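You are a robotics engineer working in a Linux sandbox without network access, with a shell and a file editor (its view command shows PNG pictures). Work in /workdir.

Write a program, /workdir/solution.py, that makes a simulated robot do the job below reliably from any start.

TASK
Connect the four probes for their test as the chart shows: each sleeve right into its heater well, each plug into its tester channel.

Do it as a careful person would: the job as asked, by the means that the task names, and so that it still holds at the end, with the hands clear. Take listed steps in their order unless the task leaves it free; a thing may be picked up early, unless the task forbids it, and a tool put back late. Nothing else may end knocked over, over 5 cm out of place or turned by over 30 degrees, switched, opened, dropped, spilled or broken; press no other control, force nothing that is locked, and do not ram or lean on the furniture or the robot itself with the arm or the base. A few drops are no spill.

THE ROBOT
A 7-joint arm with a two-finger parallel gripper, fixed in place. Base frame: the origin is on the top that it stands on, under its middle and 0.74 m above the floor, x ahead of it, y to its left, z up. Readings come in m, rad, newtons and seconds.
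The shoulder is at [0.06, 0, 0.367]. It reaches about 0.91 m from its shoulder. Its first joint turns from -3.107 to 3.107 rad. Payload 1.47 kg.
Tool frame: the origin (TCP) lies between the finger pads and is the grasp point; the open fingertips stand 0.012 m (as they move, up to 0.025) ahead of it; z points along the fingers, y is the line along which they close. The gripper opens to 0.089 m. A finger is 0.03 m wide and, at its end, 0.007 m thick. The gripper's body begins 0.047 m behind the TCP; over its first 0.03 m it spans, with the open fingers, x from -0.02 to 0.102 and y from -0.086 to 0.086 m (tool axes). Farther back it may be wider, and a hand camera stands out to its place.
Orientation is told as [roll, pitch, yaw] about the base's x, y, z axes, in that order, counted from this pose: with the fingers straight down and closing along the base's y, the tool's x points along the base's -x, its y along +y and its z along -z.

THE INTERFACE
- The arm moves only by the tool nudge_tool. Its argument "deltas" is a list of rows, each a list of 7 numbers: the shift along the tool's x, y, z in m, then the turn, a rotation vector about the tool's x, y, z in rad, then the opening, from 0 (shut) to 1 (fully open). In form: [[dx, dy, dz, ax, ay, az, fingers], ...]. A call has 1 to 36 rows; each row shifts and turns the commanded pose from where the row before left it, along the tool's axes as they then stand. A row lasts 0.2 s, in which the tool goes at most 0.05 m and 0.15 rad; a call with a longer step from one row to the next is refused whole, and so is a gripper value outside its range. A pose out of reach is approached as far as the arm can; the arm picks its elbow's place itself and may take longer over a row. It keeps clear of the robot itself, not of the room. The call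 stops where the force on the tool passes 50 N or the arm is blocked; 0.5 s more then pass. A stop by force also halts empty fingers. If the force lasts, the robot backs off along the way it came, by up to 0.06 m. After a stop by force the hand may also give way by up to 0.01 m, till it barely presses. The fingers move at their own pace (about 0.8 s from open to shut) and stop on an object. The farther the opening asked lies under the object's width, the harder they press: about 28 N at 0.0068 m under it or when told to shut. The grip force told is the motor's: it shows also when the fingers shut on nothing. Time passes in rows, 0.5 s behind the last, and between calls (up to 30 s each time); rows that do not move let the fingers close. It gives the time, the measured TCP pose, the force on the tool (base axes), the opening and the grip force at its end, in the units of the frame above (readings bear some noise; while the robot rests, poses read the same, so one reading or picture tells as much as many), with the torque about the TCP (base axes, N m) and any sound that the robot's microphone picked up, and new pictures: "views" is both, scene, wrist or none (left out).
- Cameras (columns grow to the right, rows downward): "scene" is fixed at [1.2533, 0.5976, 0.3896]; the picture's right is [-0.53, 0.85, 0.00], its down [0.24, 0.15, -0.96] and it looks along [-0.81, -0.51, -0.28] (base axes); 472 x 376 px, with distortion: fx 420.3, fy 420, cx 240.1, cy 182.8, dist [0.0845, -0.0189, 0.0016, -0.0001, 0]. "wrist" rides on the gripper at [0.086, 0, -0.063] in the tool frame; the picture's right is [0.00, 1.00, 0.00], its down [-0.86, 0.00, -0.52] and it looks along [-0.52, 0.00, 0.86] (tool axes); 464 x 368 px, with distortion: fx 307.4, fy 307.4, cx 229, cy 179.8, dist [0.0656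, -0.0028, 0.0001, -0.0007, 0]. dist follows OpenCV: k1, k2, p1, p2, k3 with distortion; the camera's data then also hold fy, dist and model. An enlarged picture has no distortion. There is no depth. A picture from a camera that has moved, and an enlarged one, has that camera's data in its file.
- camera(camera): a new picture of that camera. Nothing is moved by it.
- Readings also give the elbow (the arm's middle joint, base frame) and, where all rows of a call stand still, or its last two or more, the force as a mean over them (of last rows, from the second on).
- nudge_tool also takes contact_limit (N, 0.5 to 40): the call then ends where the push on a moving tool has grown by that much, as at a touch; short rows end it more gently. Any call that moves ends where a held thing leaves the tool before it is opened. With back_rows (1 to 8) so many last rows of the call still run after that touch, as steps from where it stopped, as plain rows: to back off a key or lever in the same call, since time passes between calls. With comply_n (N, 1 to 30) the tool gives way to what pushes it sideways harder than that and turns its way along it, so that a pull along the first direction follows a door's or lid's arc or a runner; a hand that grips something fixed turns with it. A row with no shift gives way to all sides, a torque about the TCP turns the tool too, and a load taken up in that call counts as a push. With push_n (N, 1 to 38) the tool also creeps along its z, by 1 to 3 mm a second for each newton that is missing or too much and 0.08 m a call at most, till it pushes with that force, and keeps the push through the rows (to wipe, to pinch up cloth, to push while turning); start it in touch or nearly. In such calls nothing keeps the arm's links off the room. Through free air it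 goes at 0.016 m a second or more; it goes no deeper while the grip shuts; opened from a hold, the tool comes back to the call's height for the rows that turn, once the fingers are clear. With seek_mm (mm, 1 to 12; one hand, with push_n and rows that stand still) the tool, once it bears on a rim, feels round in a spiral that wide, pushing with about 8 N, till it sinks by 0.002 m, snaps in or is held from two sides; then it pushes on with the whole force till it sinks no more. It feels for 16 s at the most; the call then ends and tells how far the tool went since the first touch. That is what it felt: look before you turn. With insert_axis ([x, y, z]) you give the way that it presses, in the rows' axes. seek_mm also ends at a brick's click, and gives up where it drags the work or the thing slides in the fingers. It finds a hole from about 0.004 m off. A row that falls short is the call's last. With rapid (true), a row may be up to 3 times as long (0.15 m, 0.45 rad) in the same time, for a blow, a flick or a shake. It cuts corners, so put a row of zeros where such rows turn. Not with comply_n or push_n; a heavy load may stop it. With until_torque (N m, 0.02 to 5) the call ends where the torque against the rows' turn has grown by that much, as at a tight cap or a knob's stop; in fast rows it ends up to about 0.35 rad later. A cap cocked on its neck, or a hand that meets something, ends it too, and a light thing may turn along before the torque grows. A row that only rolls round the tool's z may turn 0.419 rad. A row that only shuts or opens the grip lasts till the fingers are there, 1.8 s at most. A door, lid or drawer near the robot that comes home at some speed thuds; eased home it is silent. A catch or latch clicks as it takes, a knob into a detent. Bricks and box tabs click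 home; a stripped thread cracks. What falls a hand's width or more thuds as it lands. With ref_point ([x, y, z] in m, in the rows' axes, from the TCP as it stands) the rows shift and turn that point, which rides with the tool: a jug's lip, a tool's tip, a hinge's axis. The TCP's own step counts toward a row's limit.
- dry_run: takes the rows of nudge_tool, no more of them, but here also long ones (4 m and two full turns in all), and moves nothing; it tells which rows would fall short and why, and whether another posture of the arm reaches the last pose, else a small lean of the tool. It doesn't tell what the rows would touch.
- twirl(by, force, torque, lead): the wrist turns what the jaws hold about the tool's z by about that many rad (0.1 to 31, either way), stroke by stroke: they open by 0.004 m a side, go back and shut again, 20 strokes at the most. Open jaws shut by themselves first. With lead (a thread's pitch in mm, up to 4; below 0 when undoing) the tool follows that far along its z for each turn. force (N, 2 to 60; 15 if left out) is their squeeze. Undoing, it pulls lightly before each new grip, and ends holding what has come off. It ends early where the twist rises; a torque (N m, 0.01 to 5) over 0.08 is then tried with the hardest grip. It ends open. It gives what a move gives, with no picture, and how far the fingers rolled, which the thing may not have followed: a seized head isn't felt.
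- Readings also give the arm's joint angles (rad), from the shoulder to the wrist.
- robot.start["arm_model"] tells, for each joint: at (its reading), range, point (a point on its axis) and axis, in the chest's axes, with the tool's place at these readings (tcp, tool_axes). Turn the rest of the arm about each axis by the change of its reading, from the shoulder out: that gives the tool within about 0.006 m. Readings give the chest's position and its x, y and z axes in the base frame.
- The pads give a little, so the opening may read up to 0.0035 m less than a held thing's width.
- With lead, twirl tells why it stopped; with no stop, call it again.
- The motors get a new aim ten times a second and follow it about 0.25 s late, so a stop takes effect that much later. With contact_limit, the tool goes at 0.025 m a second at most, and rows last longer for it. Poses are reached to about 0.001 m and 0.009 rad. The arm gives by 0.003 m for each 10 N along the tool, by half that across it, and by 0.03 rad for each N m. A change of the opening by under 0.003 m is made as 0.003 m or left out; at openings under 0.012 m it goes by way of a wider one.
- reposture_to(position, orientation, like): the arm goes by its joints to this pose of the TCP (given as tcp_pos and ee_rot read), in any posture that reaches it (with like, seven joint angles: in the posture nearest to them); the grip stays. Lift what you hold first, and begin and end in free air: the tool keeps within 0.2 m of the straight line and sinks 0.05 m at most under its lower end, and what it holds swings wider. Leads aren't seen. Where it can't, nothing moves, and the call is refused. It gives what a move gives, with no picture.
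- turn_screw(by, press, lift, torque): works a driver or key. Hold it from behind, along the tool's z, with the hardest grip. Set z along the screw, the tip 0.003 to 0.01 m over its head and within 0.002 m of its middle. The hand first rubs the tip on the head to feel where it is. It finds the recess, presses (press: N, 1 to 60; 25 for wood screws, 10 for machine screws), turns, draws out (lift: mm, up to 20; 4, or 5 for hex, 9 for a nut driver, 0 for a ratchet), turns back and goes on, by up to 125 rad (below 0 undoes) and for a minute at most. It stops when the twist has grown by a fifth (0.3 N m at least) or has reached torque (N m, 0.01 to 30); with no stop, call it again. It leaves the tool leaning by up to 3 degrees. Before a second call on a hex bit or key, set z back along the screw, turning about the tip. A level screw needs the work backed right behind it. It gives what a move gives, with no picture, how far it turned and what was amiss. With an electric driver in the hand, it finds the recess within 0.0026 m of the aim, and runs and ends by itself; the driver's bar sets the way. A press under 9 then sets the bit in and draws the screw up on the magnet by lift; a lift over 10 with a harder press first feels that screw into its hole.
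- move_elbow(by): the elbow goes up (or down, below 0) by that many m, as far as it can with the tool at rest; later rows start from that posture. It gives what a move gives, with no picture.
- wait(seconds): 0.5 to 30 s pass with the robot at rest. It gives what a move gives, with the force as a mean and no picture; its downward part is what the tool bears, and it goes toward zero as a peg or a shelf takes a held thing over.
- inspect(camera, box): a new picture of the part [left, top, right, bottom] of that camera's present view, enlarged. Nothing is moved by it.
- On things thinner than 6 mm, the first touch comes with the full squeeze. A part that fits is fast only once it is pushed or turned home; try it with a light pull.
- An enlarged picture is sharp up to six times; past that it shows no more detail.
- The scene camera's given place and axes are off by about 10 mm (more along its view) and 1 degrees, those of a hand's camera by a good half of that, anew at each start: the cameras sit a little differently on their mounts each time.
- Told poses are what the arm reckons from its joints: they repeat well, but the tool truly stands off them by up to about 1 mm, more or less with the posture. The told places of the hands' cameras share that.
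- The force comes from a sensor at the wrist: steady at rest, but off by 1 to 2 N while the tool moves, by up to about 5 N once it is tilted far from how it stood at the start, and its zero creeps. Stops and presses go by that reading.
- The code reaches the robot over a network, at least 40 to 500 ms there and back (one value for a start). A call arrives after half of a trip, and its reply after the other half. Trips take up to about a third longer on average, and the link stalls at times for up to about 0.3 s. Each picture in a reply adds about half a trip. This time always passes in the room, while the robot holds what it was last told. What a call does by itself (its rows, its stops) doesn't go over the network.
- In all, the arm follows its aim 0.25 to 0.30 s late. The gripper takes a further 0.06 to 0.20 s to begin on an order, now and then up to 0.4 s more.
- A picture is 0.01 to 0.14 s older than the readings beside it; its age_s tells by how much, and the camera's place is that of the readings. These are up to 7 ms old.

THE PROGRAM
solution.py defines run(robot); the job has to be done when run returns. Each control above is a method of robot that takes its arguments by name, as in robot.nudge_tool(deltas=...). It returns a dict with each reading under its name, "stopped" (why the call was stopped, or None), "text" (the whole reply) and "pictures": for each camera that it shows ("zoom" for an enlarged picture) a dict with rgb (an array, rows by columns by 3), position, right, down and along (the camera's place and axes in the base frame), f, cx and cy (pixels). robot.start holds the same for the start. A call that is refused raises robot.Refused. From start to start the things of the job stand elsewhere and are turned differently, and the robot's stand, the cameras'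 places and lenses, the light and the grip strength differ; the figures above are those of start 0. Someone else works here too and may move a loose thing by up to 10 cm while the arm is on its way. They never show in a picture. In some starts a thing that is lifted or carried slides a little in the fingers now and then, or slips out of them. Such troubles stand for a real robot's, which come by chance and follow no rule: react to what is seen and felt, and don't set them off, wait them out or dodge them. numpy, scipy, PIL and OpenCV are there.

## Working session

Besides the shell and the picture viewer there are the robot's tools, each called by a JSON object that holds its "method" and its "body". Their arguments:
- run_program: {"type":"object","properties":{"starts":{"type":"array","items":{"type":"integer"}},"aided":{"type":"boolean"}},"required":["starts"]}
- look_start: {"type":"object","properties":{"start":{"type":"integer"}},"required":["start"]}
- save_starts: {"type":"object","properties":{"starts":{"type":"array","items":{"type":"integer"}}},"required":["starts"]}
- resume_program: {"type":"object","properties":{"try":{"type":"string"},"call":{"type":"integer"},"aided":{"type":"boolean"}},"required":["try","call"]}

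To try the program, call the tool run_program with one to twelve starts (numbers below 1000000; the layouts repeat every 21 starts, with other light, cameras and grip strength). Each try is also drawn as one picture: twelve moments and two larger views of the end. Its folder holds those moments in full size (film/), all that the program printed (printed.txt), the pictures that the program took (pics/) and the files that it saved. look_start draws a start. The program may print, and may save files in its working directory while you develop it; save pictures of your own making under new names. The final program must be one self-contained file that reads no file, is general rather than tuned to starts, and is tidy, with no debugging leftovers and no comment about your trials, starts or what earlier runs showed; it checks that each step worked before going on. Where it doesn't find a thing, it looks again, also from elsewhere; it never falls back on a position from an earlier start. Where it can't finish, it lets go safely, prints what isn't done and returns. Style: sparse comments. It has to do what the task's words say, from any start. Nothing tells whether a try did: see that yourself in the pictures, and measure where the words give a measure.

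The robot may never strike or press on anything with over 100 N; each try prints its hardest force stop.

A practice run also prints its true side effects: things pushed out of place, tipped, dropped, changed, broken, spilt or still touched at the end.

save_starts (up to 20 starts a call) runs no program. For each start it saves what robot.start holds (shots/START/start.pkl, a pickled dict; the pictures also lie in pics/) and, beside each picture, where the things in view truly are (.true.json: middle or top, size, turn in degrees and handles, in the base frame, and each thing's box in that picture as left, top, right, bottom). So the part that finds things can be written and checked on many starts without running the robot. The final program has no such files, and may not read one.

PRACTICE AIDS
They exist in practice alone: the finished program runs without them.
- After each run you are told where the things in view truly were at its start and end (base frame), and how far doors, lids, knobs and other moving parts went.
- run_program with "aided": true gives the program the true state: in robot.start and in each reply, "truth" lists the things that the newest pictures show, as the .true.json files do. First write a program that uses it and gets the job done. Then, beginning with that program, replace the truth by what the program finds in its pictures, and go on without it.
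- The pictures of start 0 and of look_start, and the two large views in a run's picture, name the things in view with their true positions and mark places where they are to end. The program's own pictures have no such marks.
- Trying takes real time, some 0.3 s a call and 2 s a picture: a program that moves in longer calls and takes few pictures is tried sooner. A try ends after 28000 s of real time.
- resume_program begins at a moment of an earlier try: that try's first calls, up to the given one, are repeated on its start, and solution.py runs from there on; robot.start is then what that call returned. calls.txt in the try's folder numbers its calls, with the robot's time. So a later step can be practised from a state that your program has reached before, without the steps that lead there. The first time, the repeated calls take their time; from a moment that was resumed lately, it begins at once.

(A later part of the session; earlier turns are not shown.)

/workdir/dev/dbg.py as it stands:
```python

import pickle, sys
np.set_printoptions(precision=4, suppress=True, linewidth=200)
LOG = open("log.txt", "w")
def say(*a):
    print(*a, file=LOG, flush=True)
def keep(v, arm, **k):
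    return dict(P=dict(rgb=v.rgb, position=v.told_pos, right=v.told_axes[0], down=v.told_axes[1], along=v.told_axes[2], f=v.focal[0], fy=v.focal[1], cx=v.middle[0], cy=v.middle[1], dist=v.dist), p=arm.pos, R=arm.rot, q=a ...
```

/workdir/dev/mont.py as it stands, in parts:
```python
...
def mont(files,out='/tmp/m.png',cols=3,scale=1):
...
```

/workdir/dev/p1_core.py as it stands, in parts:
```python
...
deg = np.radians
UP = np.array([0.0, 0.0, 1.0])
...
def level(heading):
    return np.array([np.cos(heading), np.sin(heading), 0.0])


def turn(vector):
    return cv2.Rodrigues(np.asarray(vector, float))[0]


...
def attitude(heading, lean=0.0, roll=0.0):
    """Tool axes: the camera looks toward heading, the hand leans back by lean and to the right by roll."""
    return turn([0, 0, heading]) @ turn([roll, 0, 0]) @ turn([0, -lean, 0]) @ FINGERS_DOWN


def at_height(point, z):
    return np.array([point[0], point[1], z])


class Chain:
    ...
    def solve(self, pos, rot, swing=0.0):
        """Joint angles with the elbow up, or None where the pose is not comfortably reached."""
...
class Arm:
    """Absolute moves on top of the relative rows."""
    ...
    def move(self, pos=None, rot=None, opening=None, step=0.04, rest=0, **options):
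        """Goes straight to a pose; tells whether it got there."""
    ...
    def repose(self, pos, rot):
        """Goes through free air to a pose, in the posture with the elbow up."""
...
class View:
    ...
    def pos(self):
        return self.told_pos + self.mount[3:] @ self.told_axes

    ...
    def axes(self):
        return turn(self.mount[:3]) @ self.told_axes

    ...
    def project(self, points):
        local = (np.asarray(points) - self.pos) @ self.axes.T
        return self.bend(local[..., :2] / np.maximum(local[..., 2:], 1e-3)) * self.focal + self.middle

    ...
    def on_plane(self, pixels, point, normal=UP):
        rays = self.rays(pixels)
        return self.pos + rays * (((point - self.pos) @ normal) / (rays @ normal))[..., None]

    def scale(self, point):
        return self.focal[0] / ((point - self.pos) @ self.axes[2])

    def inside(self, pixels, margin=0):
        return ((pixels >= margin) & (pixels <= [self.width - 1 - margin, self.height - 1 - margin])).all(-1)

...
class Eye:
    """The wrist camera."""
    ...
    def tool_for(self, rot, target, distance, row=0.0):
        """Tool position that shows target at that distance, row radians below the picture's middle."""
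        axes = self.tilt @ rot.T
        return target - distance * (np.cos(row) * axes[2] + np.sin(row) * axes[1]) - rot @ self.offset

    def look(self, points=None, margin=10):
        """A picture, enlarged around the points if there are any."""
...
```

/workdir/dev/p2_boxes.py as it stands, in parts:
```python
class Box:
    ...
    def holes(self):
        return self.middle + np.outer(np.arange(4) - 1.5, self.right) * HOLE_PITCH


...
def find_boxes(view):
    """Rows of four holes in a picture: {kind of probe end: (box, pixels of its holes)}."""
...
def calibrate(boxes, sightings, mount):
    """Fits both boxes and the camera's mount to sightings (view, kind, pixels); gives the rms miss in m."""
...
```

```bash
cd /workdir; cat > dev/p3_probes.py <<'EOF'

COLOURS = ("red", "blue", "green", "yellow")
HANDLE_LENGTH, HANDLE_HALF, HANDLE_ROUND, RELIEF = 0.030, 0.0065, 0.0025, 0.009
METAL_LENGTH = {"sleeve": 0.032, "plug": 0.014}
METAL_RADIUS = {"sleeve": 0.00375, "plug": 0.00175}


def tints(rgb, blur=0.7):
    """How strongly each pixel shows each probe colour, in the order of COLOURS; over 1 counts."""
    r, g, b = np.moveaxis(cv2.GaussianBlur(rgb.astype(np.float32), (0, 0), blur), -1, 0)

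    def lead(high, low):
        return (high - low) / (high + low + 14)

    return np.stack([lead(r, np.maximum(g, b)) / 0.2, lead(b, np.maximum(r, g)) / 0.11,
                     lead(g, np.maximum(r, b)) / 0.11,
                     np.minimum(lead(np.minimum(r, g), b) / 0.32, 2 + 10 * lead(r, g))], -1).astype(np.float32)


def handle_distance(points):
    """Signed distance to a handle whose front face is at the origin and whose metal points along x."""
    q = np.abs(points + [HANDLE_LENGTH / 2, 0, 0]) - [HANDLE_LENGTH / 2, HANDLE_HALF, HANDLE_HALF] + HANDLE_ROUND
    block = np.linalg.norm(np.maximum(q, 0), axis=-1) + np.minimum(q.max(-1), 0) - HANDLE_ROUND
    back = -points[..., 0] - HANDLE_LENGTH
    radius = np.interp(back, [0, RELIEF, RELIEF + 0.0005], [0.0039, 0.0027, 0.002])
    return np.minimum(block, np.maximum(np.hypot(points[..., 1], points[..., 2]) - radius, -back - 0.005))


def ray_gaps(origin, rays, front, frame):
    """How far each ray passes from a handle, and where along the handle it does."""
    origin, rays = (origin - front) @ frame, rays @ frame
    depth = ([-HANDLE_LENGTH / 2, 0, 0] - origin) @ rays.T
    points = origin + rays[:, None] * (depth[:, None] + np.arange(-0.026, 0.0201, 0.001))[..., None]
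    gaps = handle_distance(points)
    nearest = np.arange(len(rays)), gaps.argmin(1)
    return gaps[nearest], points[nearest][:, 0]


def outline(view, colour):
    """Unit rays through the edges of what shows that colour."""
    mask = (tints(view.rgb)[..., COLOURS.index(colour)] > 1).astype(np.uint8)
    found = cv2.findContours(mask, cv2.RETR_EXTERNAL, cv2.CHAIN_APPROX_NONE)[0]
    pixels = np.vstack([c[:, 0] for c in found if len(c) > 20] + [np.zeros((0, 2))])
    rays = view.rays(pixels[view.inside(pixels, 2)][::2])
    return rays / np.linalg.norm(rays, axis=1, keepdims=True)


def frame_of(heading, pitch=0.0):
    return turn([0, 0, heading]) @ turn([0, -pitch, 0])


def fit_handle(views, colour, front, heading):
    """Refines a lying handle's place: (front, heading, pitch, share of its outline that was matched)."""
    edges = [(view.pos, outline(view, colour), 0.5 / view.scale(front)) for view in views]
    pose = np.r_[front, heading, 0.0]
    for reach, softness in ((0.006, 0.001), (0.003, 0.0004), (0.0015, 0.0002)):
        near = []
        for origin, rays, rim in edges:
            gaps, along = ray_gaps(origin, rays, pose[:3], frame_of(*pose[3:]))
            near.append((origin, rays[(np.abs(gaps) < reach) & (along > -HANDLE_LENGTH - RELIEF)], rim))
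        if sum(len(rays) for _, rays, _ in near) < 20:
            return front, heading, 0.0, 0.0

        def misses(p):
            return np.concatenate([ray_gaps(o, rays, p[:3], frame_of(*p[3:]))[0] + rim for o, rays, rim in near])

        def residuals(p):
            miss = misses(p) / softness
            miss = np.sign(miss) * np.sqrt(np.log1p(miss ** 2)) * np.sqrt(60 / len(miss))
            return np.r_[miss, (p[2] - HANDLE_HALF) / 0.002, p[4] / 0.06]

        pose = least_squares(residuals, pose, x_scale=[0.001] * 3 + [0.05] * 2, max_nfev=12).x
    wanted = sum(0.075 * view.scale(front) / 2 for view in views)
    return pose[:3], pose[3], pose[4], (np.abs(misses(pose)) < 0.0005).sum() / wanted

EOF
cat > dev/setup_quick.py <<'EOF'

def quick_setup(robot):
    arm=Arm(robot); eye=Eye(robot,arm)
    arm.move([arm.pos[0],max(arm.pos[1],0.1),0.38])
    arm.repose(np.array([0.5,0.25,0.33]),attitude(deg(-90)))
    boxes={}
    for p,l in (([0.5,0.25,0.33],0),([0.55,0.28,0.2],15),([0.42,0.28,0.2],15)):
        arm.move(p,attitude(deg(-90),deg(l))); v=eye.look()
        boxes.update({k:b for k,(b,_) in find_boxes(v).items()})
        if len(boxes)==2: break
    S=[]
    for k,b in boxes.items():
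        for h,l,d in ((-35,10,0.24),(35,10,0.24),(0,-8,0.3),(0,30,0.24),(0,10,0.17)):
            R=attitude(b.heading+deg(h),deg(l)); p=eye.tool_for(R,b.middle,d,deg(5))
            if arm.chain.solve(p,R) is None: continue
            arm.move(p,R,rest=1); v=eye.look(b.holes,20); f=find_boxes(v)
            if k in f: S.append((v,k,f[k][1]))
    say('rms',calibrate(boxes,S,eye.mount),eye.mount,[(b.middle,b.heading) for b in boxes.values()])
    return arm,eye,boxes
EOF
cat dev/p1_core.py dev/p2_boxes.py dev/p3_probes.py dev/dbg.py dev/setup_quick.py > solution.py; cat >> solution.py <<'EOF'
def run(robot):
    L=[]
    try: go(robot,L)
    finally: pickle.dump(L,open('log.pkl','wb'))
def go(robot,L):
    arm,eye,boxes=quick_setup(robot)
    T={t['name']:t for t in robot.start['truth']}
    for col,kind,idx in (('blue','sleeve',1),('blue','plug',0)):
        if kind=='plug':
            arm.move([0.35,0.25,0.3],attitude(deg(-90),deg(-20)),opening=0.089); o=robot.camera(camera='wrist'); T={t['name']:t for t in o['truth']}
        c=np.array(T[f"{col} {'probe sleeve' if kind=='sleeve' else 'jack plug'}"]['centre']); h=0 if kind=='sleeve' else np.pi
        front=at_height(c,0.0065)+level(h)*(-0.001 if kind=='sleeve' else 0.008)
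        R=attitude(h,deg(-10)); p=eye.tool_for(R,front,0.2)
        arm.move(at_height(arm.pos,0.16)); arm.move(p,R,opening=0.03,rest=1)
        v=eye.look(front+np.array([[.05,.02,0],[-.05,-.02,0]])); L.append(keep(v,arm,tag='top'))
        front,h,pitch,q=fit_handle([v],col,front,h); say(front,h,pitch,q)
        R=attitude(h,deg(10)); G=at_height(front-level(h)*0.023,0.029)
        arm.move(G+0.03*UP,R,rest=1); v2=eye.look(front+np.array([[.05,.02,0],[-.05,-.02,0]])); L.append(keep(v2,arm,tag='pre'))
        front,h,pitch,q=fit_handle([v,v2],col,front,h); say(front,h,pitch,q)
        R=attitude(h,deg(10)); G=at_height(front-level(h)*0.023,0.029)
        arm.move(G,R,step=0.01); arm.move(opening=0,rest=3)
        span=lambda f,u: np.array([f+u*0.036,f-u*0.045])
        v=eye.look(span(front,level(h)),4); L.append(keep(v,arm,tag='grasp',front=front,h=h,pitch=pitch,kind=kind,col=col))
        tipc=v.axes@(front+level(h)*METAL_LENGTH[kind]-v.pos); axc=v.axes@level(h)
        tipt=arm.rot.T@(front+level(h)*METAL_LENGTH[kind]-arm.pos); say('tip in tool',tipt,arm.gap)
        b=boxes[kind]; hole=b.holes[idx]; R=attitude(b.heading,deg(10)); n=b.inward
        arm.move(at_height(arm.pos,0.09)); arm.move(hole-n*0.05-R@tipt+0.02*UP,R)
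        def shot(tag):
            f=arm.pos+arm.rot@tipt-n*METAL_LENGTH[kind]
            v=eye.look(span(f,n),4); L.append(keep(v,arm,tag=tag,hole=hole,kind=kind,col=col,n=n)); tip=v.pos+tipc@v.axes
            e=tip-hole; say(tag,'tip err right,up,in',np.array([e@b.right,e[2],e@n])*1000,'axis',axc@v.axes,'F',arm.force,arm.reply['torque'],arm.stopped and arm.stopped[:60])
            return e
        shot('carry')
        for dy,dz in ((0,0),(1,0),(0,1),(-2,0),(0,-2),(3,0),(0,0)):
            arm.move(hole-n*0.004-R@tipt,R,rest=1); e=shot('front')
            want=b.right*dy/1000+UP*dz/1000-n*0.004
            arm.move(arm.aim+want-e,rest=1); e=shot(f'off{dy},{dz}')
            A=arm.aim
            arm.move(A+n*(0.004+METAL_LENGTH[kind]+0.004),step=0.002,contact_limit=8); e=shot('pushed')
            if (dy,dz)==(0,0):
                arm.move(arm.aim+n*0.02,step=0.002,contact_limit=18); e=shot('pushed18'); say(arm.reply['text'][-300:])
            if e@n>0.004:
                if (dy,dz)==(0,0) and L[-5]['tag']!='carry': break
            arm.move(A,R,step=0.004); say('back',arm.stopped,arm.force)
        arm.move(opening=0.022,rest=2); shot('open'); arm.move(arm.aim-n*0.004+UP*0.06); L.append(keep(eye.look(),arm,tag='done'))
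        robot.camera(camera='scene')
EOF
```

```text
(no output)
```

{"method": "run_program", "body": {"starts": [1], "aided": true}}

```text
start 1: the program ran to its end; ended at 209 s after 163 calls; force stops 0; side effects: none; picture: runs/009_start1/film.png
truly, at the start (base frame, m): red probe lead middle [0.438, 0.286, 0.003]; red probe sleeve middle [0.664, 0.264, 0.007], turned 6.0 degrees; red jack plug middle [0.223, 0.308, 0.007], turned 148.0 degrees; blue probe lead middle [0.544, 0.354, 0.003]; blue probe sleeve middle [0.77, 0.349, 0.007], turned -1.0 degrees; blue jack plug middle [0.327, 0.359, 0.007], turned -176.0 degrees; green probe lead middle [0.509, 0.161, 0.003]; green probe sleeve middle [0.734, 0.14, 0.007], turned -2.0 degrees; green jack plug middle [0.293, 0.182, 0.007], turned 172.0 degrees; yellow probe lead middle [0.638, 0.227, 0.003]; yellow probe sleeve middle [0.858, 0.177, 0.007], turned -20.0 degrees; yellow jack plug middle [0.426, 0.274, 0.007], turned 173.0 degrees
truly, at the end (base frame, m): red probe lead middle [0.438, 0.286, 0.003]; red probe sleeve middle [0.664, 0.264, 0.007], turned 5.0 degrees; red jack plug middle [0.223, 0.308, 0.007], turned 144.0 degrees; blue probe lead middle [0.6, 0.297, 0.004]; blue probe sleeve middle [0.799, 0.346, 0.007], turned 21.0 degrees; blue jack plug middle [0.497, 0.128, 0.007], turned -99.0 degrees; green probe lead middle [0.509, 0.161, 0.003]; green probe sleeve middle [0.734, 0.14, 0.007], turned 23.0 degrees; green jack plug middle [0.293, 0.182, 0.007], turned 159.0 degrees; yellow probe lead middle [0.638, 0.227, 0.003]; yellow probe sleeve middle [0.858, 0.177, 0.007], turned -24.0 degrees; yellow jack plug middle [0.426, 0.274, 0.007], turned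 -171.0 degrees; test chart middle [0.487, -0.161, 0.173], turned -179.0 degrees
```

```bash
cd /workdir; cat runs/009_start1/log.txt | grep -v -e chest -e elbow -e joint | cut -c1-170
```

```text
rms 0.0001236722470243048 [ 0.0023 -0.0021  0.0015 -0.0001 -0.0022 -0.0044] [(array([0.4501, 0.1062, 0.0448]), np.float64(4.712054000236118)), (array([0.6701, 0.1061, 0.0
[0.7715 0.3503 0.0023] -0.02124779718711044 0.009541655353926605 0.7998859937188815
[0.7707 0.3498 0.0045] -0.022597319297449413 0.013839896694158983 0.8024657335931576
tip in tool [-0.0382  0.0787  0.0929] 0.0
carry tip err right,up,in [  0.8576  20.5653 -50.858 ] axis [ 0.3667 -0.924   0.1085] F [-0.2 -0.3  0.2] [0.04, -0.01, 0.0] None
front tip err right,up,in [ 0.1178  0.3217 -4.4817] axis [ 0.3672 -0.9238  0.1083] F [-0.5  0.1  0.1] [-0.01, -0.07, 0.01] None
off0,0 tip err right,up,in [ 0.079   0.4332 -4.5922] axis [ 0.3673 -0.9238  0.1084] F [-0.5  0.   0. ] [0.0, -0.07, 0.0] None
pushed tip err right,up,in [-0.1104  1.1006 35.0906] axis [ 0.3678 -0.9238  0.1068] F [ 0.2  1.6 -0.6] [0.06, -0.04, 0.0] None
pushed18 tip err right,up,in [-0.9949  0.884  32.1129] axis [ 0.386  -0.9185  0.0856] F [ 0.3  1.9 -0.2] [0.01, -0.05, 0.0] stopped in row 11: the force on the tool chang
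bout the tool's z of: [5.061, -2.269]
stopped in row 11: the force on the tool changed by as much as was asked; the commanded pose now lies on the row's line, as far along as the tool got
back None [-0.3 -0.1  0.1]
front tip err right,up,in [ 0.1517 -0.2129 -3.4867] axis [ 0.3644 -0.9254  0.1039] F [-0.1 -0.1  0.2] [0.03, -0.01, 0.0] None
off1,0 tip err right,up,in [ 1.2846  0.2126 -4.4001] axis [ 0.3646 -0.9253  0.1041] F [-0.1 -0.2 -0.3] [0.04, -0.02, 0.0] None
pushed tip err right,up,in [ 0.8616  1.3254 35.204 ] axis [ 0.3653 -0.9252  0.1028] F [0.7 1.6 0. ] [0.04, 0.01, 0.01] None
back None [-0.4 -0.3 -0.3]
front tip err right,up,in [ 0.9221  0.636  -4.0125] axis [ 0.3647 -0.9253  0.1042] F [-0.1 -0.1 -0.2] [0.01, -0.01, 0.0] None
off0,1 tip err right,up,in [-0.6071  0.6244 -3.3845] axis [ 0.3647 -0.9253  0.1041] F [-0.1  0.  -0.1] [0.01, -0.01, 0.0] None
pushed tip err right,up,in [-0.1439  1.4927 35.051 ] axis [ 0.3655 -0.9252  0.1015] F [-0.6  2.4 -0.3] [0.13, 0.04, -0.03] None
back None [-0.2 -0.4 -0.1]
front tip err right,up,in [ 0.723   0.9907 -2.9993] axis [ 0.3644 -0.9254  0.1039] F [ 0.  -0.5  0. ] [0.08, 0.01, 0.0] None
off-2,0 tip err right,up,in [-2.2206 -0.2907 -4.4031] axis [ 0.3646 -0.9253  0.104 ] F [-0.3 -0.1  0. ] [0.02, -0.03, 0.0] None
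pushed tip err right,up,in [-2.6533  0.8902 35.0081] axis [ 0.365  -0.9253  0.1032] F [0.2 2.  0.8] [-0.01, 0.03, -0.01] None
back None [ 0.1 -0.1  0.1]
front tip err right,up,in [ 0.6236  0.9946 -3.4953] axis [ 0.3643 -0.9254  0.1039] F [ 0.  -0.1 -0.2] [0.02, -0.01, 0.0] None
off0,-2 tip err right,up,in [-0.4117 -1.9652 -3.9778] axis [ 0.3646 -0.9253  0.1042] F [ 0.  -0.1  0.3] [0.02, 0.01, 0.0] None
pushed tip err right,up,in [-0.0458 -0.7117 35.1861] axis [ 0.3652 -0.9253  0.1021] F [-1.2  2.5  0.1] [0.03, -0.05, -0.01] None
back None [0.  0.2 0.2]
front tip err right,up,in [ 0.9805  1.3079 -2.9068] axis [ 0.3646 -0.9253  0.104 ] F [ 0.   0.1 -0.1] [-0.01, 0.01, 0.0] None
off3,0 tip err right,up,in [ 2.9833  0.2282 -4.0886] axis [ 0.3644 -0.9254  0.1041] F [-0.2  0.2 -0.2] [-0.02, -0.04, 0.0] None
pushed tip err right,up,in [ 2.372   0.9153 34.9122] axis [ 0.3654 -0.9252  0.1021] F [ 0.5  2.1 -0.1] [0.09, -0.01, 0.02] None
back None [-0.3  0.2 -0.1]
front tip err right,up,in [ 0.5019  2.0253 -2.4803] axis [ 0.3644 -0.9254  0.1041] F [ 0.1 -0.3  0. ] [0.05, 0.02, -0.01] None
off0,0 tip err right,up,in [ 0.0112 -0.2765 -3.876 ] axis [ 0.3645 -0.9254  0.1041] F [ 0.2 -0.2 -0.3] [0.02, 0.03, 0.0] None
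pushed tip err right,up,in [-0.4446  0.4958 34.9633] axis [ 0.3652 -0.9252  0.1032] F [0.4 1.2 0.1] [0.03, -0.04, 0.02] None
pushed18 tip err right,up,in [-1.0845 -0.0657 32.1689] axis [ 0.3816 -0.9204  0.0845] F [0.2 0.7 0.1] [0.03, 0.01, 0.0] stopped in row 11: the force on the tool changed b
 turn about the tool's z of: [5.061, -2.269]
stopped in row 11: the force on the tool changed by as much as was asked; the commanded pose now lies on the row's line, as far along as the tool got
open tip err right,up,in [-1.1728  0.0357 31.877 ] axis [ 0.3814 -0.9205  0.0845] F [0.28 0.89 0.14] [0.05, -0.02, 0.0] None
[0.3179 0.3597 0.0053] 3.1206768946221306 0.03194315013787343 1.216379533262396
[0.318  0.3596 0.0055] 3.117948753298413 0.0049054020127628824 1.1287432762866174
tip in tool [-0.0327 -0.0001  0.028 ] 0.0132
carry tip err right,up,in [ -0.8306  19.5467 -50.9721] axis [-0.0027 -1.      0.0075] F [-0.1  0.3 -0.4] [-0.04, -0.01, 0.01] None
front tip err right,up,in [-1.2528  0.0402 -4.7242] axis [-0.0033 -1.      0.0082] F [ 0.3  0.2 -0.4] [-0.03, 0.05, 0.0] None
off0,0 tip err right,up,in [-0.0069 -0.2246 -4.357 ] axis [-0.003  -1.      0.0077] F [ 0.5  0.2 -0.3] [-0.02, 0.07, -0.01] None
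pushed tip err right,up,in [-0.6841 -0.7938  9.1555] axis [-0.0021 -1.      0.0064] F [ 1.3  0.7 -1.5] [0.03, 0.02, 0.03] stopped in row 10: the force on the tool changed
pushed18 tip err right,up,in [-0.5427 -0.7179 14.9649] axis [ 0.0051 -1.     -0.0021] F [ 1.8  0.8 -1.3] [0.0, 0.02, 0.01] stopped in row 10: the force on the tool change
the tool's z of: [5.061, -2.618]
heard: snap
stopped in row 10: the force on the tool changed by as much as was asked; the commanded pose now lies on the row's line, as far along as the tool got
back None [-0.2  0.2 -1. ]
front tip err right,up,in [-0.8413  0.2909 -5.0941] axis [-0.01   -0.9999  0.0131] F [ 0.4  0.1 -0.6] [-0.02, 0.06, -0.01] None
off1,0 tip err right,up,in [ 1.0601  0.1576 -4.2102] axis [-0.0099 -0.9999  0.0128] F [ 0.   0.  -0.5] [0.0, 0.0, 0.01] None
pushed tip err right,up,in [1.6401 1.2295 1.276 ] axis [-0.0099 -0.9999  0.0126] F [-0.2  1.3 -0.3] [-0.04, -0.01, 0.0] stopped in row 7: the force on the tool changed by
back None [ 0.1  0.  -0.4]
front tip err right,up,in [-0.3233 -0.2048 -4.0918] axis [-0.01   -0.9999  0.0131] F [ 0.5  0.1 -0.2] [-0.01, 0.08, -0.01] None
off0,1 tip err right,up,in [-0.2057  1.0096 -4.2846] axis [-0.01   -0.9999  0.0132] F [ 0.  -0.1 -0.3] [0.03, 0.01, 0.0] None
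pushed tip err right,up,in [-0.1645  0.1605  2.3376] axis [-0.0083 -0.9999  0.0076] F [ 0.8  1.3 -1.8] [0.03, 0.04, 0.01] stopped in row 9: the force on the tool changed 
back None [ 0.1  0.1 -0.7]
front tip err right,up,in [-0.65    0.5123 -4.941 ] axis [-0.    -1.     0.008] F [ 0.  -0.1 -0.6] [0.01, 0.02, 0.0] None
off-2,0 tip err right,up,in [-1.992   0.5122 -4.2418] axis [ 0.0003 -1.      0.008 ] F [ 0.   0.  -0.5] [-0.01, 0.0, 0.01] None
pushed tip err right,up,in [-0.7316 -0.5135  2.7289] axis [ 0.0023 -1.     -0.0012] F [-0.4  0.2 -2.4] [0.06, 0.05, -0.02] stopped in row 7: the force on the tool changed
back None [ 0.4  0.  -0.3]
front tip err right,up,in [-2.0659  0.7263 -4.0796] axis [-0.0064 -0.9999  0.0088] F [ 0.  -0.2 -0.3] [0.03, 0.0, 0.0] None
off0,-2 tip err right,up,in [ 0.0428 -2.4968 -3.8906] axis [-0.0065 -0.9999  0.0086] F [ 0.   0.1 -0.7] [-0.02, 0.0, 0.01] None
pushed tip err right,up,in [-0.6149 -0.9203  9.8849] axis [-0.0002 -1.      0.0039] F [-0.5  1.3  2.2] [-0.1, 0.03, -0.02] stopped in row 12: the force on the tool change
back None [ 0.1 -0.1 -0.4]
front tip err right,up,in [-0.3936 -0.968  -4.8747] axis [-0.0098 -0.9999  0.0104] F [-0.1  0.2 -0.5] [-0.03, -0.02, 0.01] None
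off3,0 tip err right,up,in [ 3.0552 -0.1354 -4.3573] axis [-0.01   -0.9999  0.0106] F [ 0.   0.1 -0.4] [-0.02, 0.01, 0.0] None
pushed tip err right,up,in [ 3.7274 -0.0779  0.9175] axis [-0.0102 -0.9999  0.0058] F [-0.2  1.1 -0.5] [-0.01, 0.01, 0.01] stopped in row 8: the force on the tool changed
back None [ 0.5  0.2 -0.2]
front tip err right,up,in [-0.5304 -0.1431 -4.6132] axis [-0.0103 -0.9999  0.0098] F [-0.1 -0.3 -0.1] [0.05, -0.01, 0.0] None
off0,0 tip err right,up,in [-0.631  -0.1431 -4.6133] axis [-0.0104 -0.9999  0.0098] F [-0.1 -0.4 -0.3] [0.06, -0.01, 0.01] None
pushed tip err right,up,in [-0.458  -0.2665  2.4683] axis [-0.0004 -1.      0.0052] F [ 0.3  0.7 -0.6] [-0.01, 0.03, 0.0] stopped in row 8: the force on the tool changed 
pushed18 tip err right,up,in [-0.2166  0.1086  2.6415] axis [-0.0003 -1.     -0.0011] F [-0.3  0.3 -0.4] [-0.04, -0.02, 0.0] stopped in row 8: the force on the tool chang
a turn about the tool's z of: [4.887, -2.618]
stopped in row 8: the force on the tool changed by as much as was asked; the commanded pose now lies on the row's line, as far along as the tool got
back None [ 0.1 -0.3 -0.2]
open tip err right,up,in [-0.6988  0.4296 -4.4802] axis [-0.0091 -0.9997  0.0224] F [ 0.25 -0.15 -0.16] [0.01, 0.04, 0.0] None
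```

```bash
cd /workdir; cat > dev/show.py <<'EOF'
import pickle,sys,cv2,numpy as np
sys.path.insert(0,'/workdir/dev'); from mont import mont
L=pickle.load(open(sys.argv[1]+'/log.pkl','rb'))
if len(sys.argv)==2:
    print([(i,l.get('tag')) for i,l in enumerate(L)]); sys.exit()
ims=[]
for i in eval(sys.argv[2]):
    im=L[i]['P']['rgb'].copy(); cv2.putText(im,f"{i} {L[i].get('tag')}",(3,16),0,0.55,(255,0,255),1); ims.append(im)
mont(ims,cols=int(sys.argv[3]),scale=float(sys.argv[4]))
EOF
python3 dev/show.py runs/009_start1 | cut -c 500-; python3 dev/show.py runs/009_start1 "[30,31,33,34,35,38,41,44,47,52,54,56]" 4 0.85
```

```text
33, 'front'), (34, 'off0,0'), (35, 'pushed'), (36, 'pushed18'), (37, 'front'), (38, 'off1,0'), (39, 'pushed'), (40, 'front'), (41, 'off0,1'), (42, 'pushed'), (43, 'front'), (44, 'off-2,0'), (45, 'pushed'), (46, 'front'), (47, 'off0,-2'), (48, 'pushed'), (49, 'front'), (50, 'off3,0'), (51, 'pushed'), (52, 'front'), (53, 'off0,0'), (54, 'pushed'), (55, 'pushed18'), (56, 'open'), (57, 'done')]
```

View /tmp/m.png

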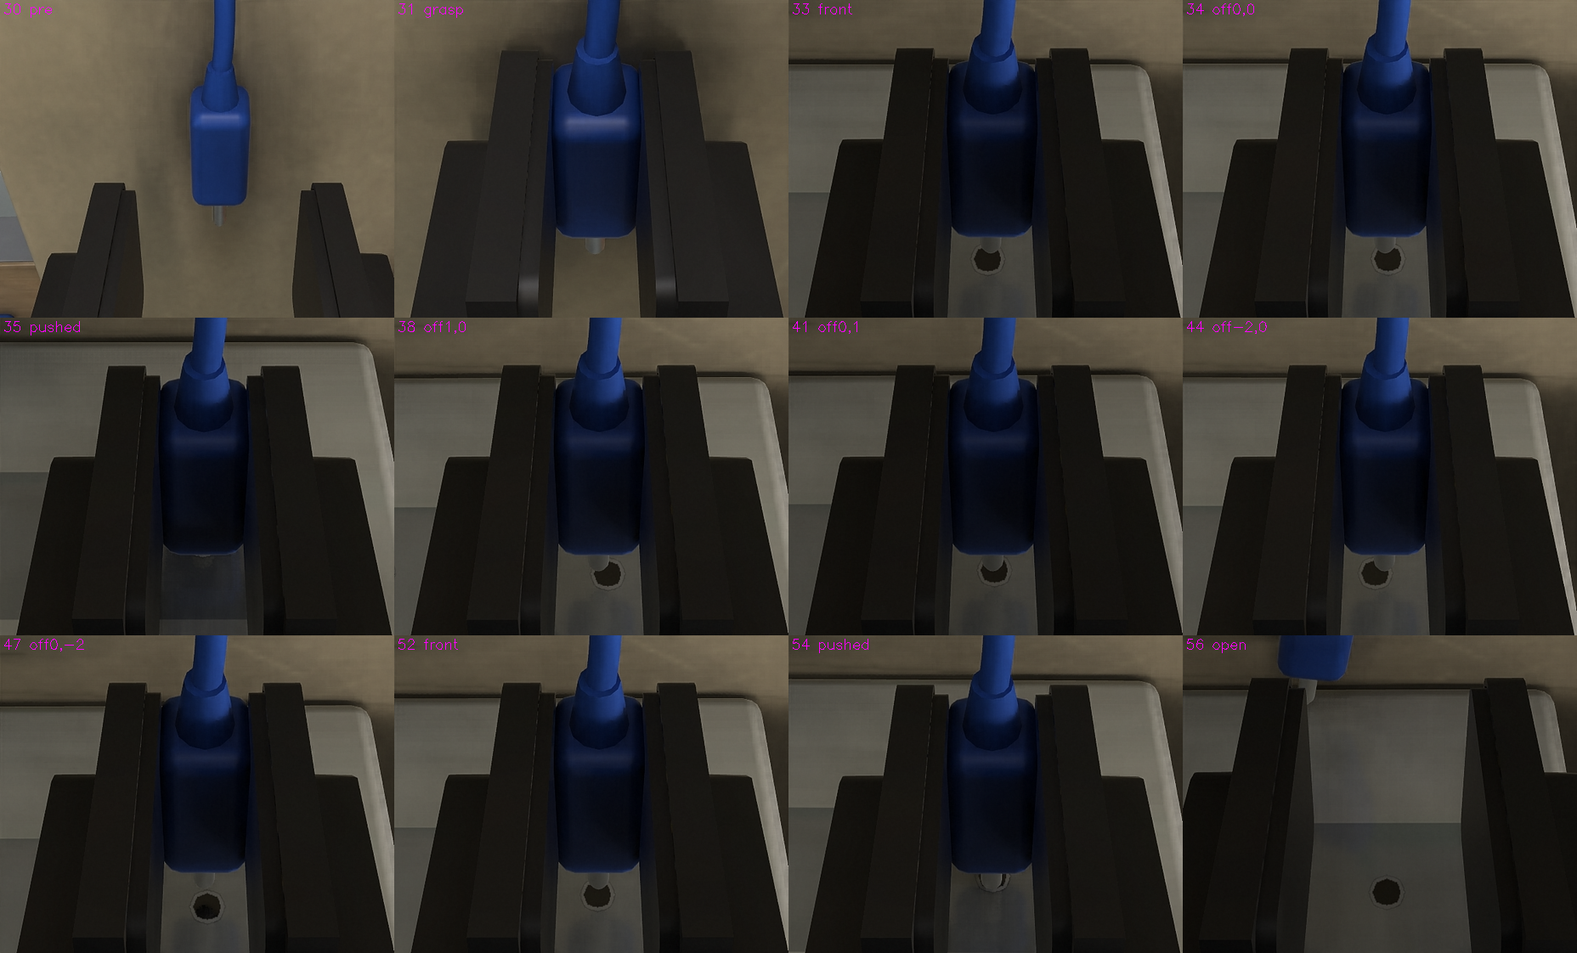

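```bash
cd /workdir; cat dev/p1_core.py dev/p2_boxes.py dev/p3_probes.py dev/dbg.py dev/setup_quick.py > solution.py; cat >> solution.py <<'EOF'
def run(robot):
    L=[]
    try: go(robot,L)
    finally: pickle.dump(L,open('log.pkl','wb'))
def extra(arm):
    return [l[:200] for l in arm.reply['text'].split('\n') if not l.startswith(('time','tcp','ee_','contact','mean','torque','finger','grip','joint','elbow','chest'))]
def go(robot,L):
    arm,eye,boxes=quick_setup(robot)
    T={t['name']:t for t in robot.start['truth']}
    for col,kind,idx in (('red','sleeve',0),('red','plug',2)):
        if kind=='plug':
            arm.move([0.35,0.25,0.3],attitude(deg(-90),deg(-20)),opening=0.089); o=robot.camera(camera='wrist'); T={t['name']:t for t in o['truth']}
        c=np.array(T[f"{col} {'probe sleeve' if kind=='sleeve' else 'jack plug'}"]['centre']); h=0 if kind=='sleeve' else np.pi
        front=at_height(c,0.0065)+level(h)*(-0.001 if kind=='sleeve' else 0.008)
        R=attitude(h,deg(-10)); p=eye.tool_for(R,front,0.2)
        arm.move(at_height(arm.pos,0.16)); arm.move(p,R,opening=0.03,rest=1)
        v=eye.look(front+np.array([[.05,.02,0],[-.05,-.02,0]])); L.append(keep(v,arm,tag='top'))
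        front,h,pitch,q=max((fit_handle([v],col,front,h+d) for d in (-0.4,0,0.4)),key=lambda r:r[3]); say(front,h,pitch,q)
        R=attitude(h,deg(10)); G=at_height(front-level(h)*0.023,0.029)
        arm.move(G+0.03*UP,R,rest=1); v2=eye.look(front+np.array([[.05,.02,0],[-.05,-.02,0]])); L.append(keep(v2,arm,tag='pre'))
        front,h,pitch,q=fit_handle([v,v2],col,front,h); say(front,h,pitch,q)
        front=v2.on_plane(v2.project(front),0.0065*UP)
        R=attitude(h,deg(10)); G=at_height(front-level(h)*0.023,0.029)
        arm.move(G,R,step=0.01); arm.move(opening=0,rest=3)
        span=lambda f,u: np.array([f+u*0.036,f-u*0.045])
        v=eye.look(span(front,level(h)),4); L.append(keep(v,arm,tag='grasp',front=front,h=h,pitch=pitch,kind=kind,col=col))
        tipc=v.axes@(front+level(h)*METAL_LENGTH[kind]-v.pos); axc=v.axes@level(h)
        tipt=arm.rot.T@(front+level(h)*METAL_LENGTH[kind]-arm.pos); say('tip in tool',tipt,arm.gap)
        b=boxes[kind]; hole=b.holes[idx]; R=attitude(b.heading,deg(10)); n=b.inward
        arm.move(at_height(arm.pos,0.09)); arm.move(hole-n*0.05-R@tipt+0.02*UP,R)
        def shot(tag):
            f=arm.pos+arm.rot@tipt-n*METAL_LENGTH[kind]
            v=eye.look(span(f,n),4); L.append(keep(v,arm,tag=tag,hole=hole,kind=kind,col=col,n=n)); tip=v.pos+tipc@v.axes
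            e=tip-hole; say(len(L)-1,tag,np.round(np.array([e@b.right,e[2],e@n])*1000,1),'ax',np.round(axc@v.axes,3)[[0,2]],'F',arm.force,arm.reply['time'],extra(arm) if tag in('seek','pull') else '')
            return e
        shot('carry')
        for dy,dz in ((0,0),(2,0),(0,2),(-1.5,-1.5),(0.01,0)):
            arm.move(hole-n*0.003-R@tipt,R,rest=1); e=shot('front')
            want=b.right*dy/1000+UP*dz/1000-n*0.003
            arm.move(arm.aim+want-e,rest=1); e=shot(f'off{dy},{dz}')
            A=arm.aim
            arm.move(push_n=20,seek_mm=4,insert_axis=[float(x) for x in R.T@n],rest=2); arm.aim,arm.aim_rot=arm.pos,arm.rot; e=shot('seek')
            if dy==0.01: break
            arm.move(arm.aim-n*0.008,step=0.001,contact_limit=4); shot('pull')
            arm.move(arm.aim-n*(e@n+0.003),step=0.004); say('back',arm.stopped,arm.force)
        arm.move(opening=0.022,rest=2); shot('open'); arm.move(arm.aim-n*0.004+UP*0.06); L.append(keep(eye.look(),arm,tag='done'))
        robot.camera(camera='scene')
EOF
```

```text
(no output)
```

{"method": "run_program", "body": {"starts": [1], "aided": true}}

```text
start 1: the program ran to its end; ended at 187 s after 142 calls; force stops 0; side effects: none; picture: runs/010_start1/film.png
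truly, at the start (base frame, m): red probe lead middle [0.438, 0.286, 0.003]; red probe sleeve middle [0.664, 0.264, 0.007], turned 6.0 degrees; red jack plug middle [0.223, 0.308, 0.007], turned 148.0 degrees; blue probe lead middle [0.544, 0.354, 0.003]; blue probe sleeve middle [0.77, 0.349, 0.007], turned -1.0 degrees; blue jack plug middle [0.327, 0.359, 0.007], turned -176.0 degrees; green probe lead middle [0.509, 0.161, 0.003]; green probe sleeve middle [0.734, 0.14, 0.007], turned -2.0 degrees; green jack plug middle [0.293, 0.182, 0.007], turned 172.0 degrees; yellow probe lead middle [0.638, 0.227, 0.003]; yellow probe sleeve middle [0.858, 0.177, 0.007], turned -20.0 degrees; yellow jack plug middle [0.426, 0.274, 0.007], turned 173.0 degrees
truly, at the end (base frame, m): red probe lead middle [0.58, 0.197, 0.027]; red probe sleeve middle [0.73, 0.104, 0.045], turned -134.0 degrees; red jack plug middle [0.43, 0.113, 0.045], turned -151.0 degrees; blue probe lead middle [0.544, 0.354, 0.003]; blue probe sleeve middle [0.77, 0.349, 0.007], turned -1.0 degrees; blue jack plug middle [0.327, 0.359, 0.007], turned -176.0 degrees; green probe lead middle [0.509, 0.161, 0.003]; green probe sleeve middle [0.734, 0.14, 0.007], turned -2.0 degrees; green jack plug middle [0.293, 0.182, 0.007], turned 172.0 degrees; yellow probe lead middle [0.638, 0.227, 0.003]; yellow probe sleeve middle [0.858, 0.177, 0.007], turned -20.0 degrees; yellow jack plug middle [0.426, 0.274, 0.007], turned 173.0 degrees; test chart middle [0.487, -0.161, 0.173], turned -179.0 degrees
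```

```bash
cd /workdir; cat runs/010_start1/log.txt | cut -c1-330
```

```text
rms 8.178402510490388e-05 [ 0.0035 -0.0014  0.0005 -0.0001 -0.0024 -0.0044] [(array([0.6698, 0.106 , 0.0449]), np.float64(4.711797810354724)), (array([0.4498, 0.1061, 0.0449]), np.float64(4.710768818681537))]
[0.663  0.2652 0.0067] -0.10029289427589357 0.017487363044553627 1.188221229105542
[0.6636 0.2653 0.0051] -0.10284400518197039 -0.009454876638682403 1.0509191869435286
tip in tool [-0.05   -0.0004  0.0327] 0.0132
3 carry [  0.6  21.2 -50.3] ax [-0.002  0.005] F [-0.4 -0.2 -0.2] 46.5 
4 front [ 1.2  0.7 -3.2] ax [-0.002  0.004] F [ 0.   0.  -0.2] 48.1 
5 off0,0 [-0.3 -0.1 -3.2] ax [-0.002  0.004] F [-0.3  0.   0. ] 49.6 
6 seek [ 1.1 -1.3 20.2] ax [ 0.    -0.041] F [-1.5   5.53 -0.37] 54.5 ['the tool went since the first touch: [-0.0002, -0.0096, 0.0013]', 'stopped in row 3: it sank and bears again, or is held from two sides; the commanded pose is now the measured one']
7 pull [ 1.  -1.  18.3] ax [-0.001 -0.039] F [-1.4  0.8  0. ] 56.7 ["stopped in row 6: the force on the tool changed by as much as was asked; the commanded pose now lies on the row's line, as far along as the tool got"]
back None [ 0.   0.  -0.3]
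8 front [ 1.3  0.3 -1.8] ax [-0.001  0.   ] F [ 0.  -0.2 -0.1] 60.1 
9 off2,0 [ 2.2  0.  -3.6] ax [-0.001  0.   ] F [ 0.  -0.3 -0.3] 61.6 
10 seek [ 1.  -1.3 18.9] ax [ 0.014 -0.046] F [ 0.5   6.07 -0.96] 66.1 ['the tool went since the first touch: [-0.0004, -0.0186, 0.001]', 'stopped in row 3: it sank and bears again, or is held from two sides; the commanded pose is now the measured one']
11 pull [ 1.1 -1.5 16.9] ax [ 0.016 -0.05 ] F [0.  2.1 0. ] 68.2 ["stopped in row 6: the force on the tool changed by as much as was asked; the commanded pose now lies on the row's line, as far along as the tool got"]
back None [-0.2 -0.3 -0.3]
12 front [ 0.7  0.  -1.6] ax [-0.002  0.004] F [-0.2  0.  -0.3] 71.6 
13 off0,2 [ 0.4  1.8 -3.1] ax [-0.002  0.004] F [-0.1 -0.1 -0.4] 73.1 
14 seek [ 1.2 -2.1 20.5] ax [-0.006 -0.06 ] F [-0.53  6.65 -0.65] 78.8 ['the tool went since the first touch: [-0.0001, -0.022, -0.0008]', 'stopped in row 3: it sank and bears again, or is held from two sides; the commanded pose is now the measured one']
15 pull [ 1.3 -2.2 18.1] ax [-0.005 -0.06 ] F [-0.2  1.1 -0.3] 80.8 ["stopped in row 5: the force on the tool changed by as much as was asked; the commanded pose now lies on the row's line, as far along as the tool got"]
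back None [ 0.1  0.  -0.4]
16 front [ 1.1 -0.4 -1.9] ax [-0.005 -0.002] F [-0.2 -0.1 -0.1] 84.2 
17 off-1.5,-1.5 [-1.4 -1.3 -3.2] ax [-0.005 -0.002] F [-0.3 -0.5 -0.4] 85.7 
18 seek [ 1.1 -2.9 31.8] ax [ 0.004 -0.062] F [-0.16  8.    0.67] 94.7 ['the tool went since the first touch: [-0.0028, -0.0335, 0.0014]', 'heard: snap', 'stopped in row 3: it sank and bears again, or is held from two sides; the commanded pose is now the measured one']
19 pull [ 1.2 -2.7 31.9] ax [ 0.003 -0.056] F [ 0.3 -0.4 -0.1] 96.9 ["stopped in row 6: the force on the tool changed by as much as was asked; the commanded pose now lies on the row's line, as far along as the tool got"]
back None [-0.2 -0.2 -0.3]
20 front [ 1.1  0.1 -3.4] ax [ 0.    -0.007] F [-0.1 -0.2 -0.2] 100.9 
21 off0.01,0 [ 0.9 -0.1 -2.6] ax [ 0.    -0.007] F [ 0.1  0.2 -0.3] 102.4 
22 seek [ 1.  -3.9 31.8] ax [ 0.001 -0.091] F [-0.11  8.19  0.57] 109.8 ['the tool went since the first touch: [-0.0006, -0.0336, 0.0004]', 'heard: snap', 'stopped in row 3: it sank and bears again, or is held from two sides; the commanded pose is now the measured one']
23 open [ 1.1 -3.9 31.7] ax [ 0.001 -0.091] F [-0.08  0.43  0.  ] 111.9 
[0.3914 0.3146 0.0076] 3.065403286379935 0.04058606389524719 1.220456694458868
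[0.3911 0.3146 0.0064] 3.065906529583451 -0.013611698098482351 1.1216285717992687
tip in tool [-0.0332 -0.0009  0.0277] 0.0132
28 carry [ -0.8  19.5 -49.6] ax [-0.006  0.003] F [-0.1  0.1 -0.5] 133.8 
29 front [-1.3 -1.2 -3.4] ax [0.002 0.003] F [ 0.3  0.2 -0.5] 135.4 
30 off0,0 [-0.4  0.7 -2.9] ax [0.002 0.003] F [-0.2 -0.2 -0.7] 136.9 
31 seek [ 0.2 -0.2 11.7] ax [ 0.003 -0.052] F [-0.8   7.59 -0.46] 140.8 ['the tool went since the first touch: [0.0, -0.0083, 0.0013]', 'stopped in row 3: it sank and bears again, or is held from two sides; the commanded pose is now the measured one']
32 pull [ 0.2 -0.2 11.7] ax [ 0.003 -0.051] F [-0.2  0.2  0. ] 142.8 ["stopped in row 5: the force on the tool changed by as much as was asked; the commanded pose now lies on the row's line, as far along as the tool got"]
back None [ 0.2  0.2 -0.3]
33 front [-1.3  0.1 -4.5] ax [0.002 0.   ] F [-0.1  0.2 -0.3] 145.8 
34 off2,0 [ 1.9 -0.3 -3. ] ax [0.002 0.001] F [ 0.3  0.6 -0.4] 147.2 
35 seek [-0.  -0.3 13.9] ax [ 0.003 -0.048] F [ 0.56  7.39 -0.74] 151.1 ['the tool went since the first touch: [0.0001, -0.012, 0.0011]', 'heard: snap', 'stopped in row 3: it sank and bears again, or is held from two sides; the commanded pose is now the measured one']
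36 pull [-0.  -0.3 13.9] ax [ 0.003 -0.047] F [ 0.3 -0.6  0.4] 153.2 ["stopped in row 5: the force on the tool changed by as much as was asked; the commanded pose now lies on the row's line, as far along as the tool got"]
back None [ 0.3 -0.2 -0.5]
37 front [-0.8  0.2 -4.5] ax [-0.006  0.002] F [ 0.5 -0.1 -0.5] 156.4 
38 off0,2 [ 0.7  1.8 -2.8] ax [-0.006  0.002] F [ 0.4  0.3 -0.4] 157.8 
39 seek [-0.  -0.2  9.9] ax [ 0.005 -0.053] F [-0.36  7.84 -1.59] 161.9 ['the tool went since the first touch: [0.0, -0.0099, 0.0003]', 'stopped in row 3: it sank and bears again, or is held from two sides; the commanded pose is now the measured one']
40 pull [ 0.  -0.1  7.5] ax [ 0.006 -0.056] F [-0.7  2.8 -0.2] 164.0 ["stopped in row 6: the force on the tool changed by as much as was asked; the commanded pose now lies on the row's line, as far along as the tool got"]
back None [ 0.3  0.2 -0.5]
41 front [-0.7  0.5 -2. ] ax [-0.005  0.003] F [ 0.1  0.1 -0.3] 167.1 
42 off-1.5,-1.5 [-1.  -1.9 -3.1] ax [-0.006  0.002] F [ 0.2 -0.1 -0.4] 168.5 
43 seek [-0.  -0.2 13.9] ax [ 0.001 -0.037] F [-0.72  7.37  0.48] 172.6 ['the tool went since the first touch: [-0.0012, -0.0144, 0.0028]', 'heard: snap', 'stopped in row 3: it sank and bears again, or is held from two sides; the commanded pose is now the measured one']
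44 pull [ 0.  -0.2 13.9] ax [ 0.001 -0.036] F [-0.1 -0.3  0.2] 174.4 ["stopped in row 5: the force on the tool changed by as much as was asked; the commanded pose now lies on the row's line, as far along as the tool got"]
back None [ 0.3  0.  -0.4]
45 front [-1.3 -0.2 -4.2] ax [-0.001  0.003] F [ 0.1  0.3 -0.3] 177.7 
46 off0.01,0 [ 0.6 -0.4 -3.2] ax [-0.001  0.003] F [ 0.1  0.1 -0.2] 179.1 
47 seek [-0.1 -0.4 14. ] ax [ 0.008 -0.051] F [-0.1   7.06 -0.55] 183.0 ['the tool went since the first touch: [0.0, -0.0102, 0.0015]', 'heard: snap', 'stopped in row 3: it sank and bears again, or is held from two sides; the commanded pose is now the measured one']
48 open [-0.1 -0.4 14. ] ax [ 0.008 -0.051] F [ 0.06  0.36 -0.63] 184.9 
```

```bash
cd /workdir; python3 - <<'EOF'
import pickle,sys,glob
sys.path.insert(0,'dev'); from mont import mont
L=pickle.load(open('runs/010_start1/log.pkl','rb'))
f=sorted(glob.glob('runs/010_start1/pics/*scene.png'))
w=sorted(glob.glob('runs/010_start1/pics/*wrist.png'))
print(w)
mont([L[i]['P']['rgb'] for i in (2,3,5,22,24)]+[f[1],w[-2],f[2]],cols=4,scale=0.85)
EOF
```

```text
['runs/010_start1/pics/000_wrist.png', 'runs/010_start1/pics/004_wrist.png', 'runs/010_start1/pics/098_wrist.png', 'runs/010_start1/pics/101_wrist.png', 'runs/010_start1/pics/166_wrist.png']
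```

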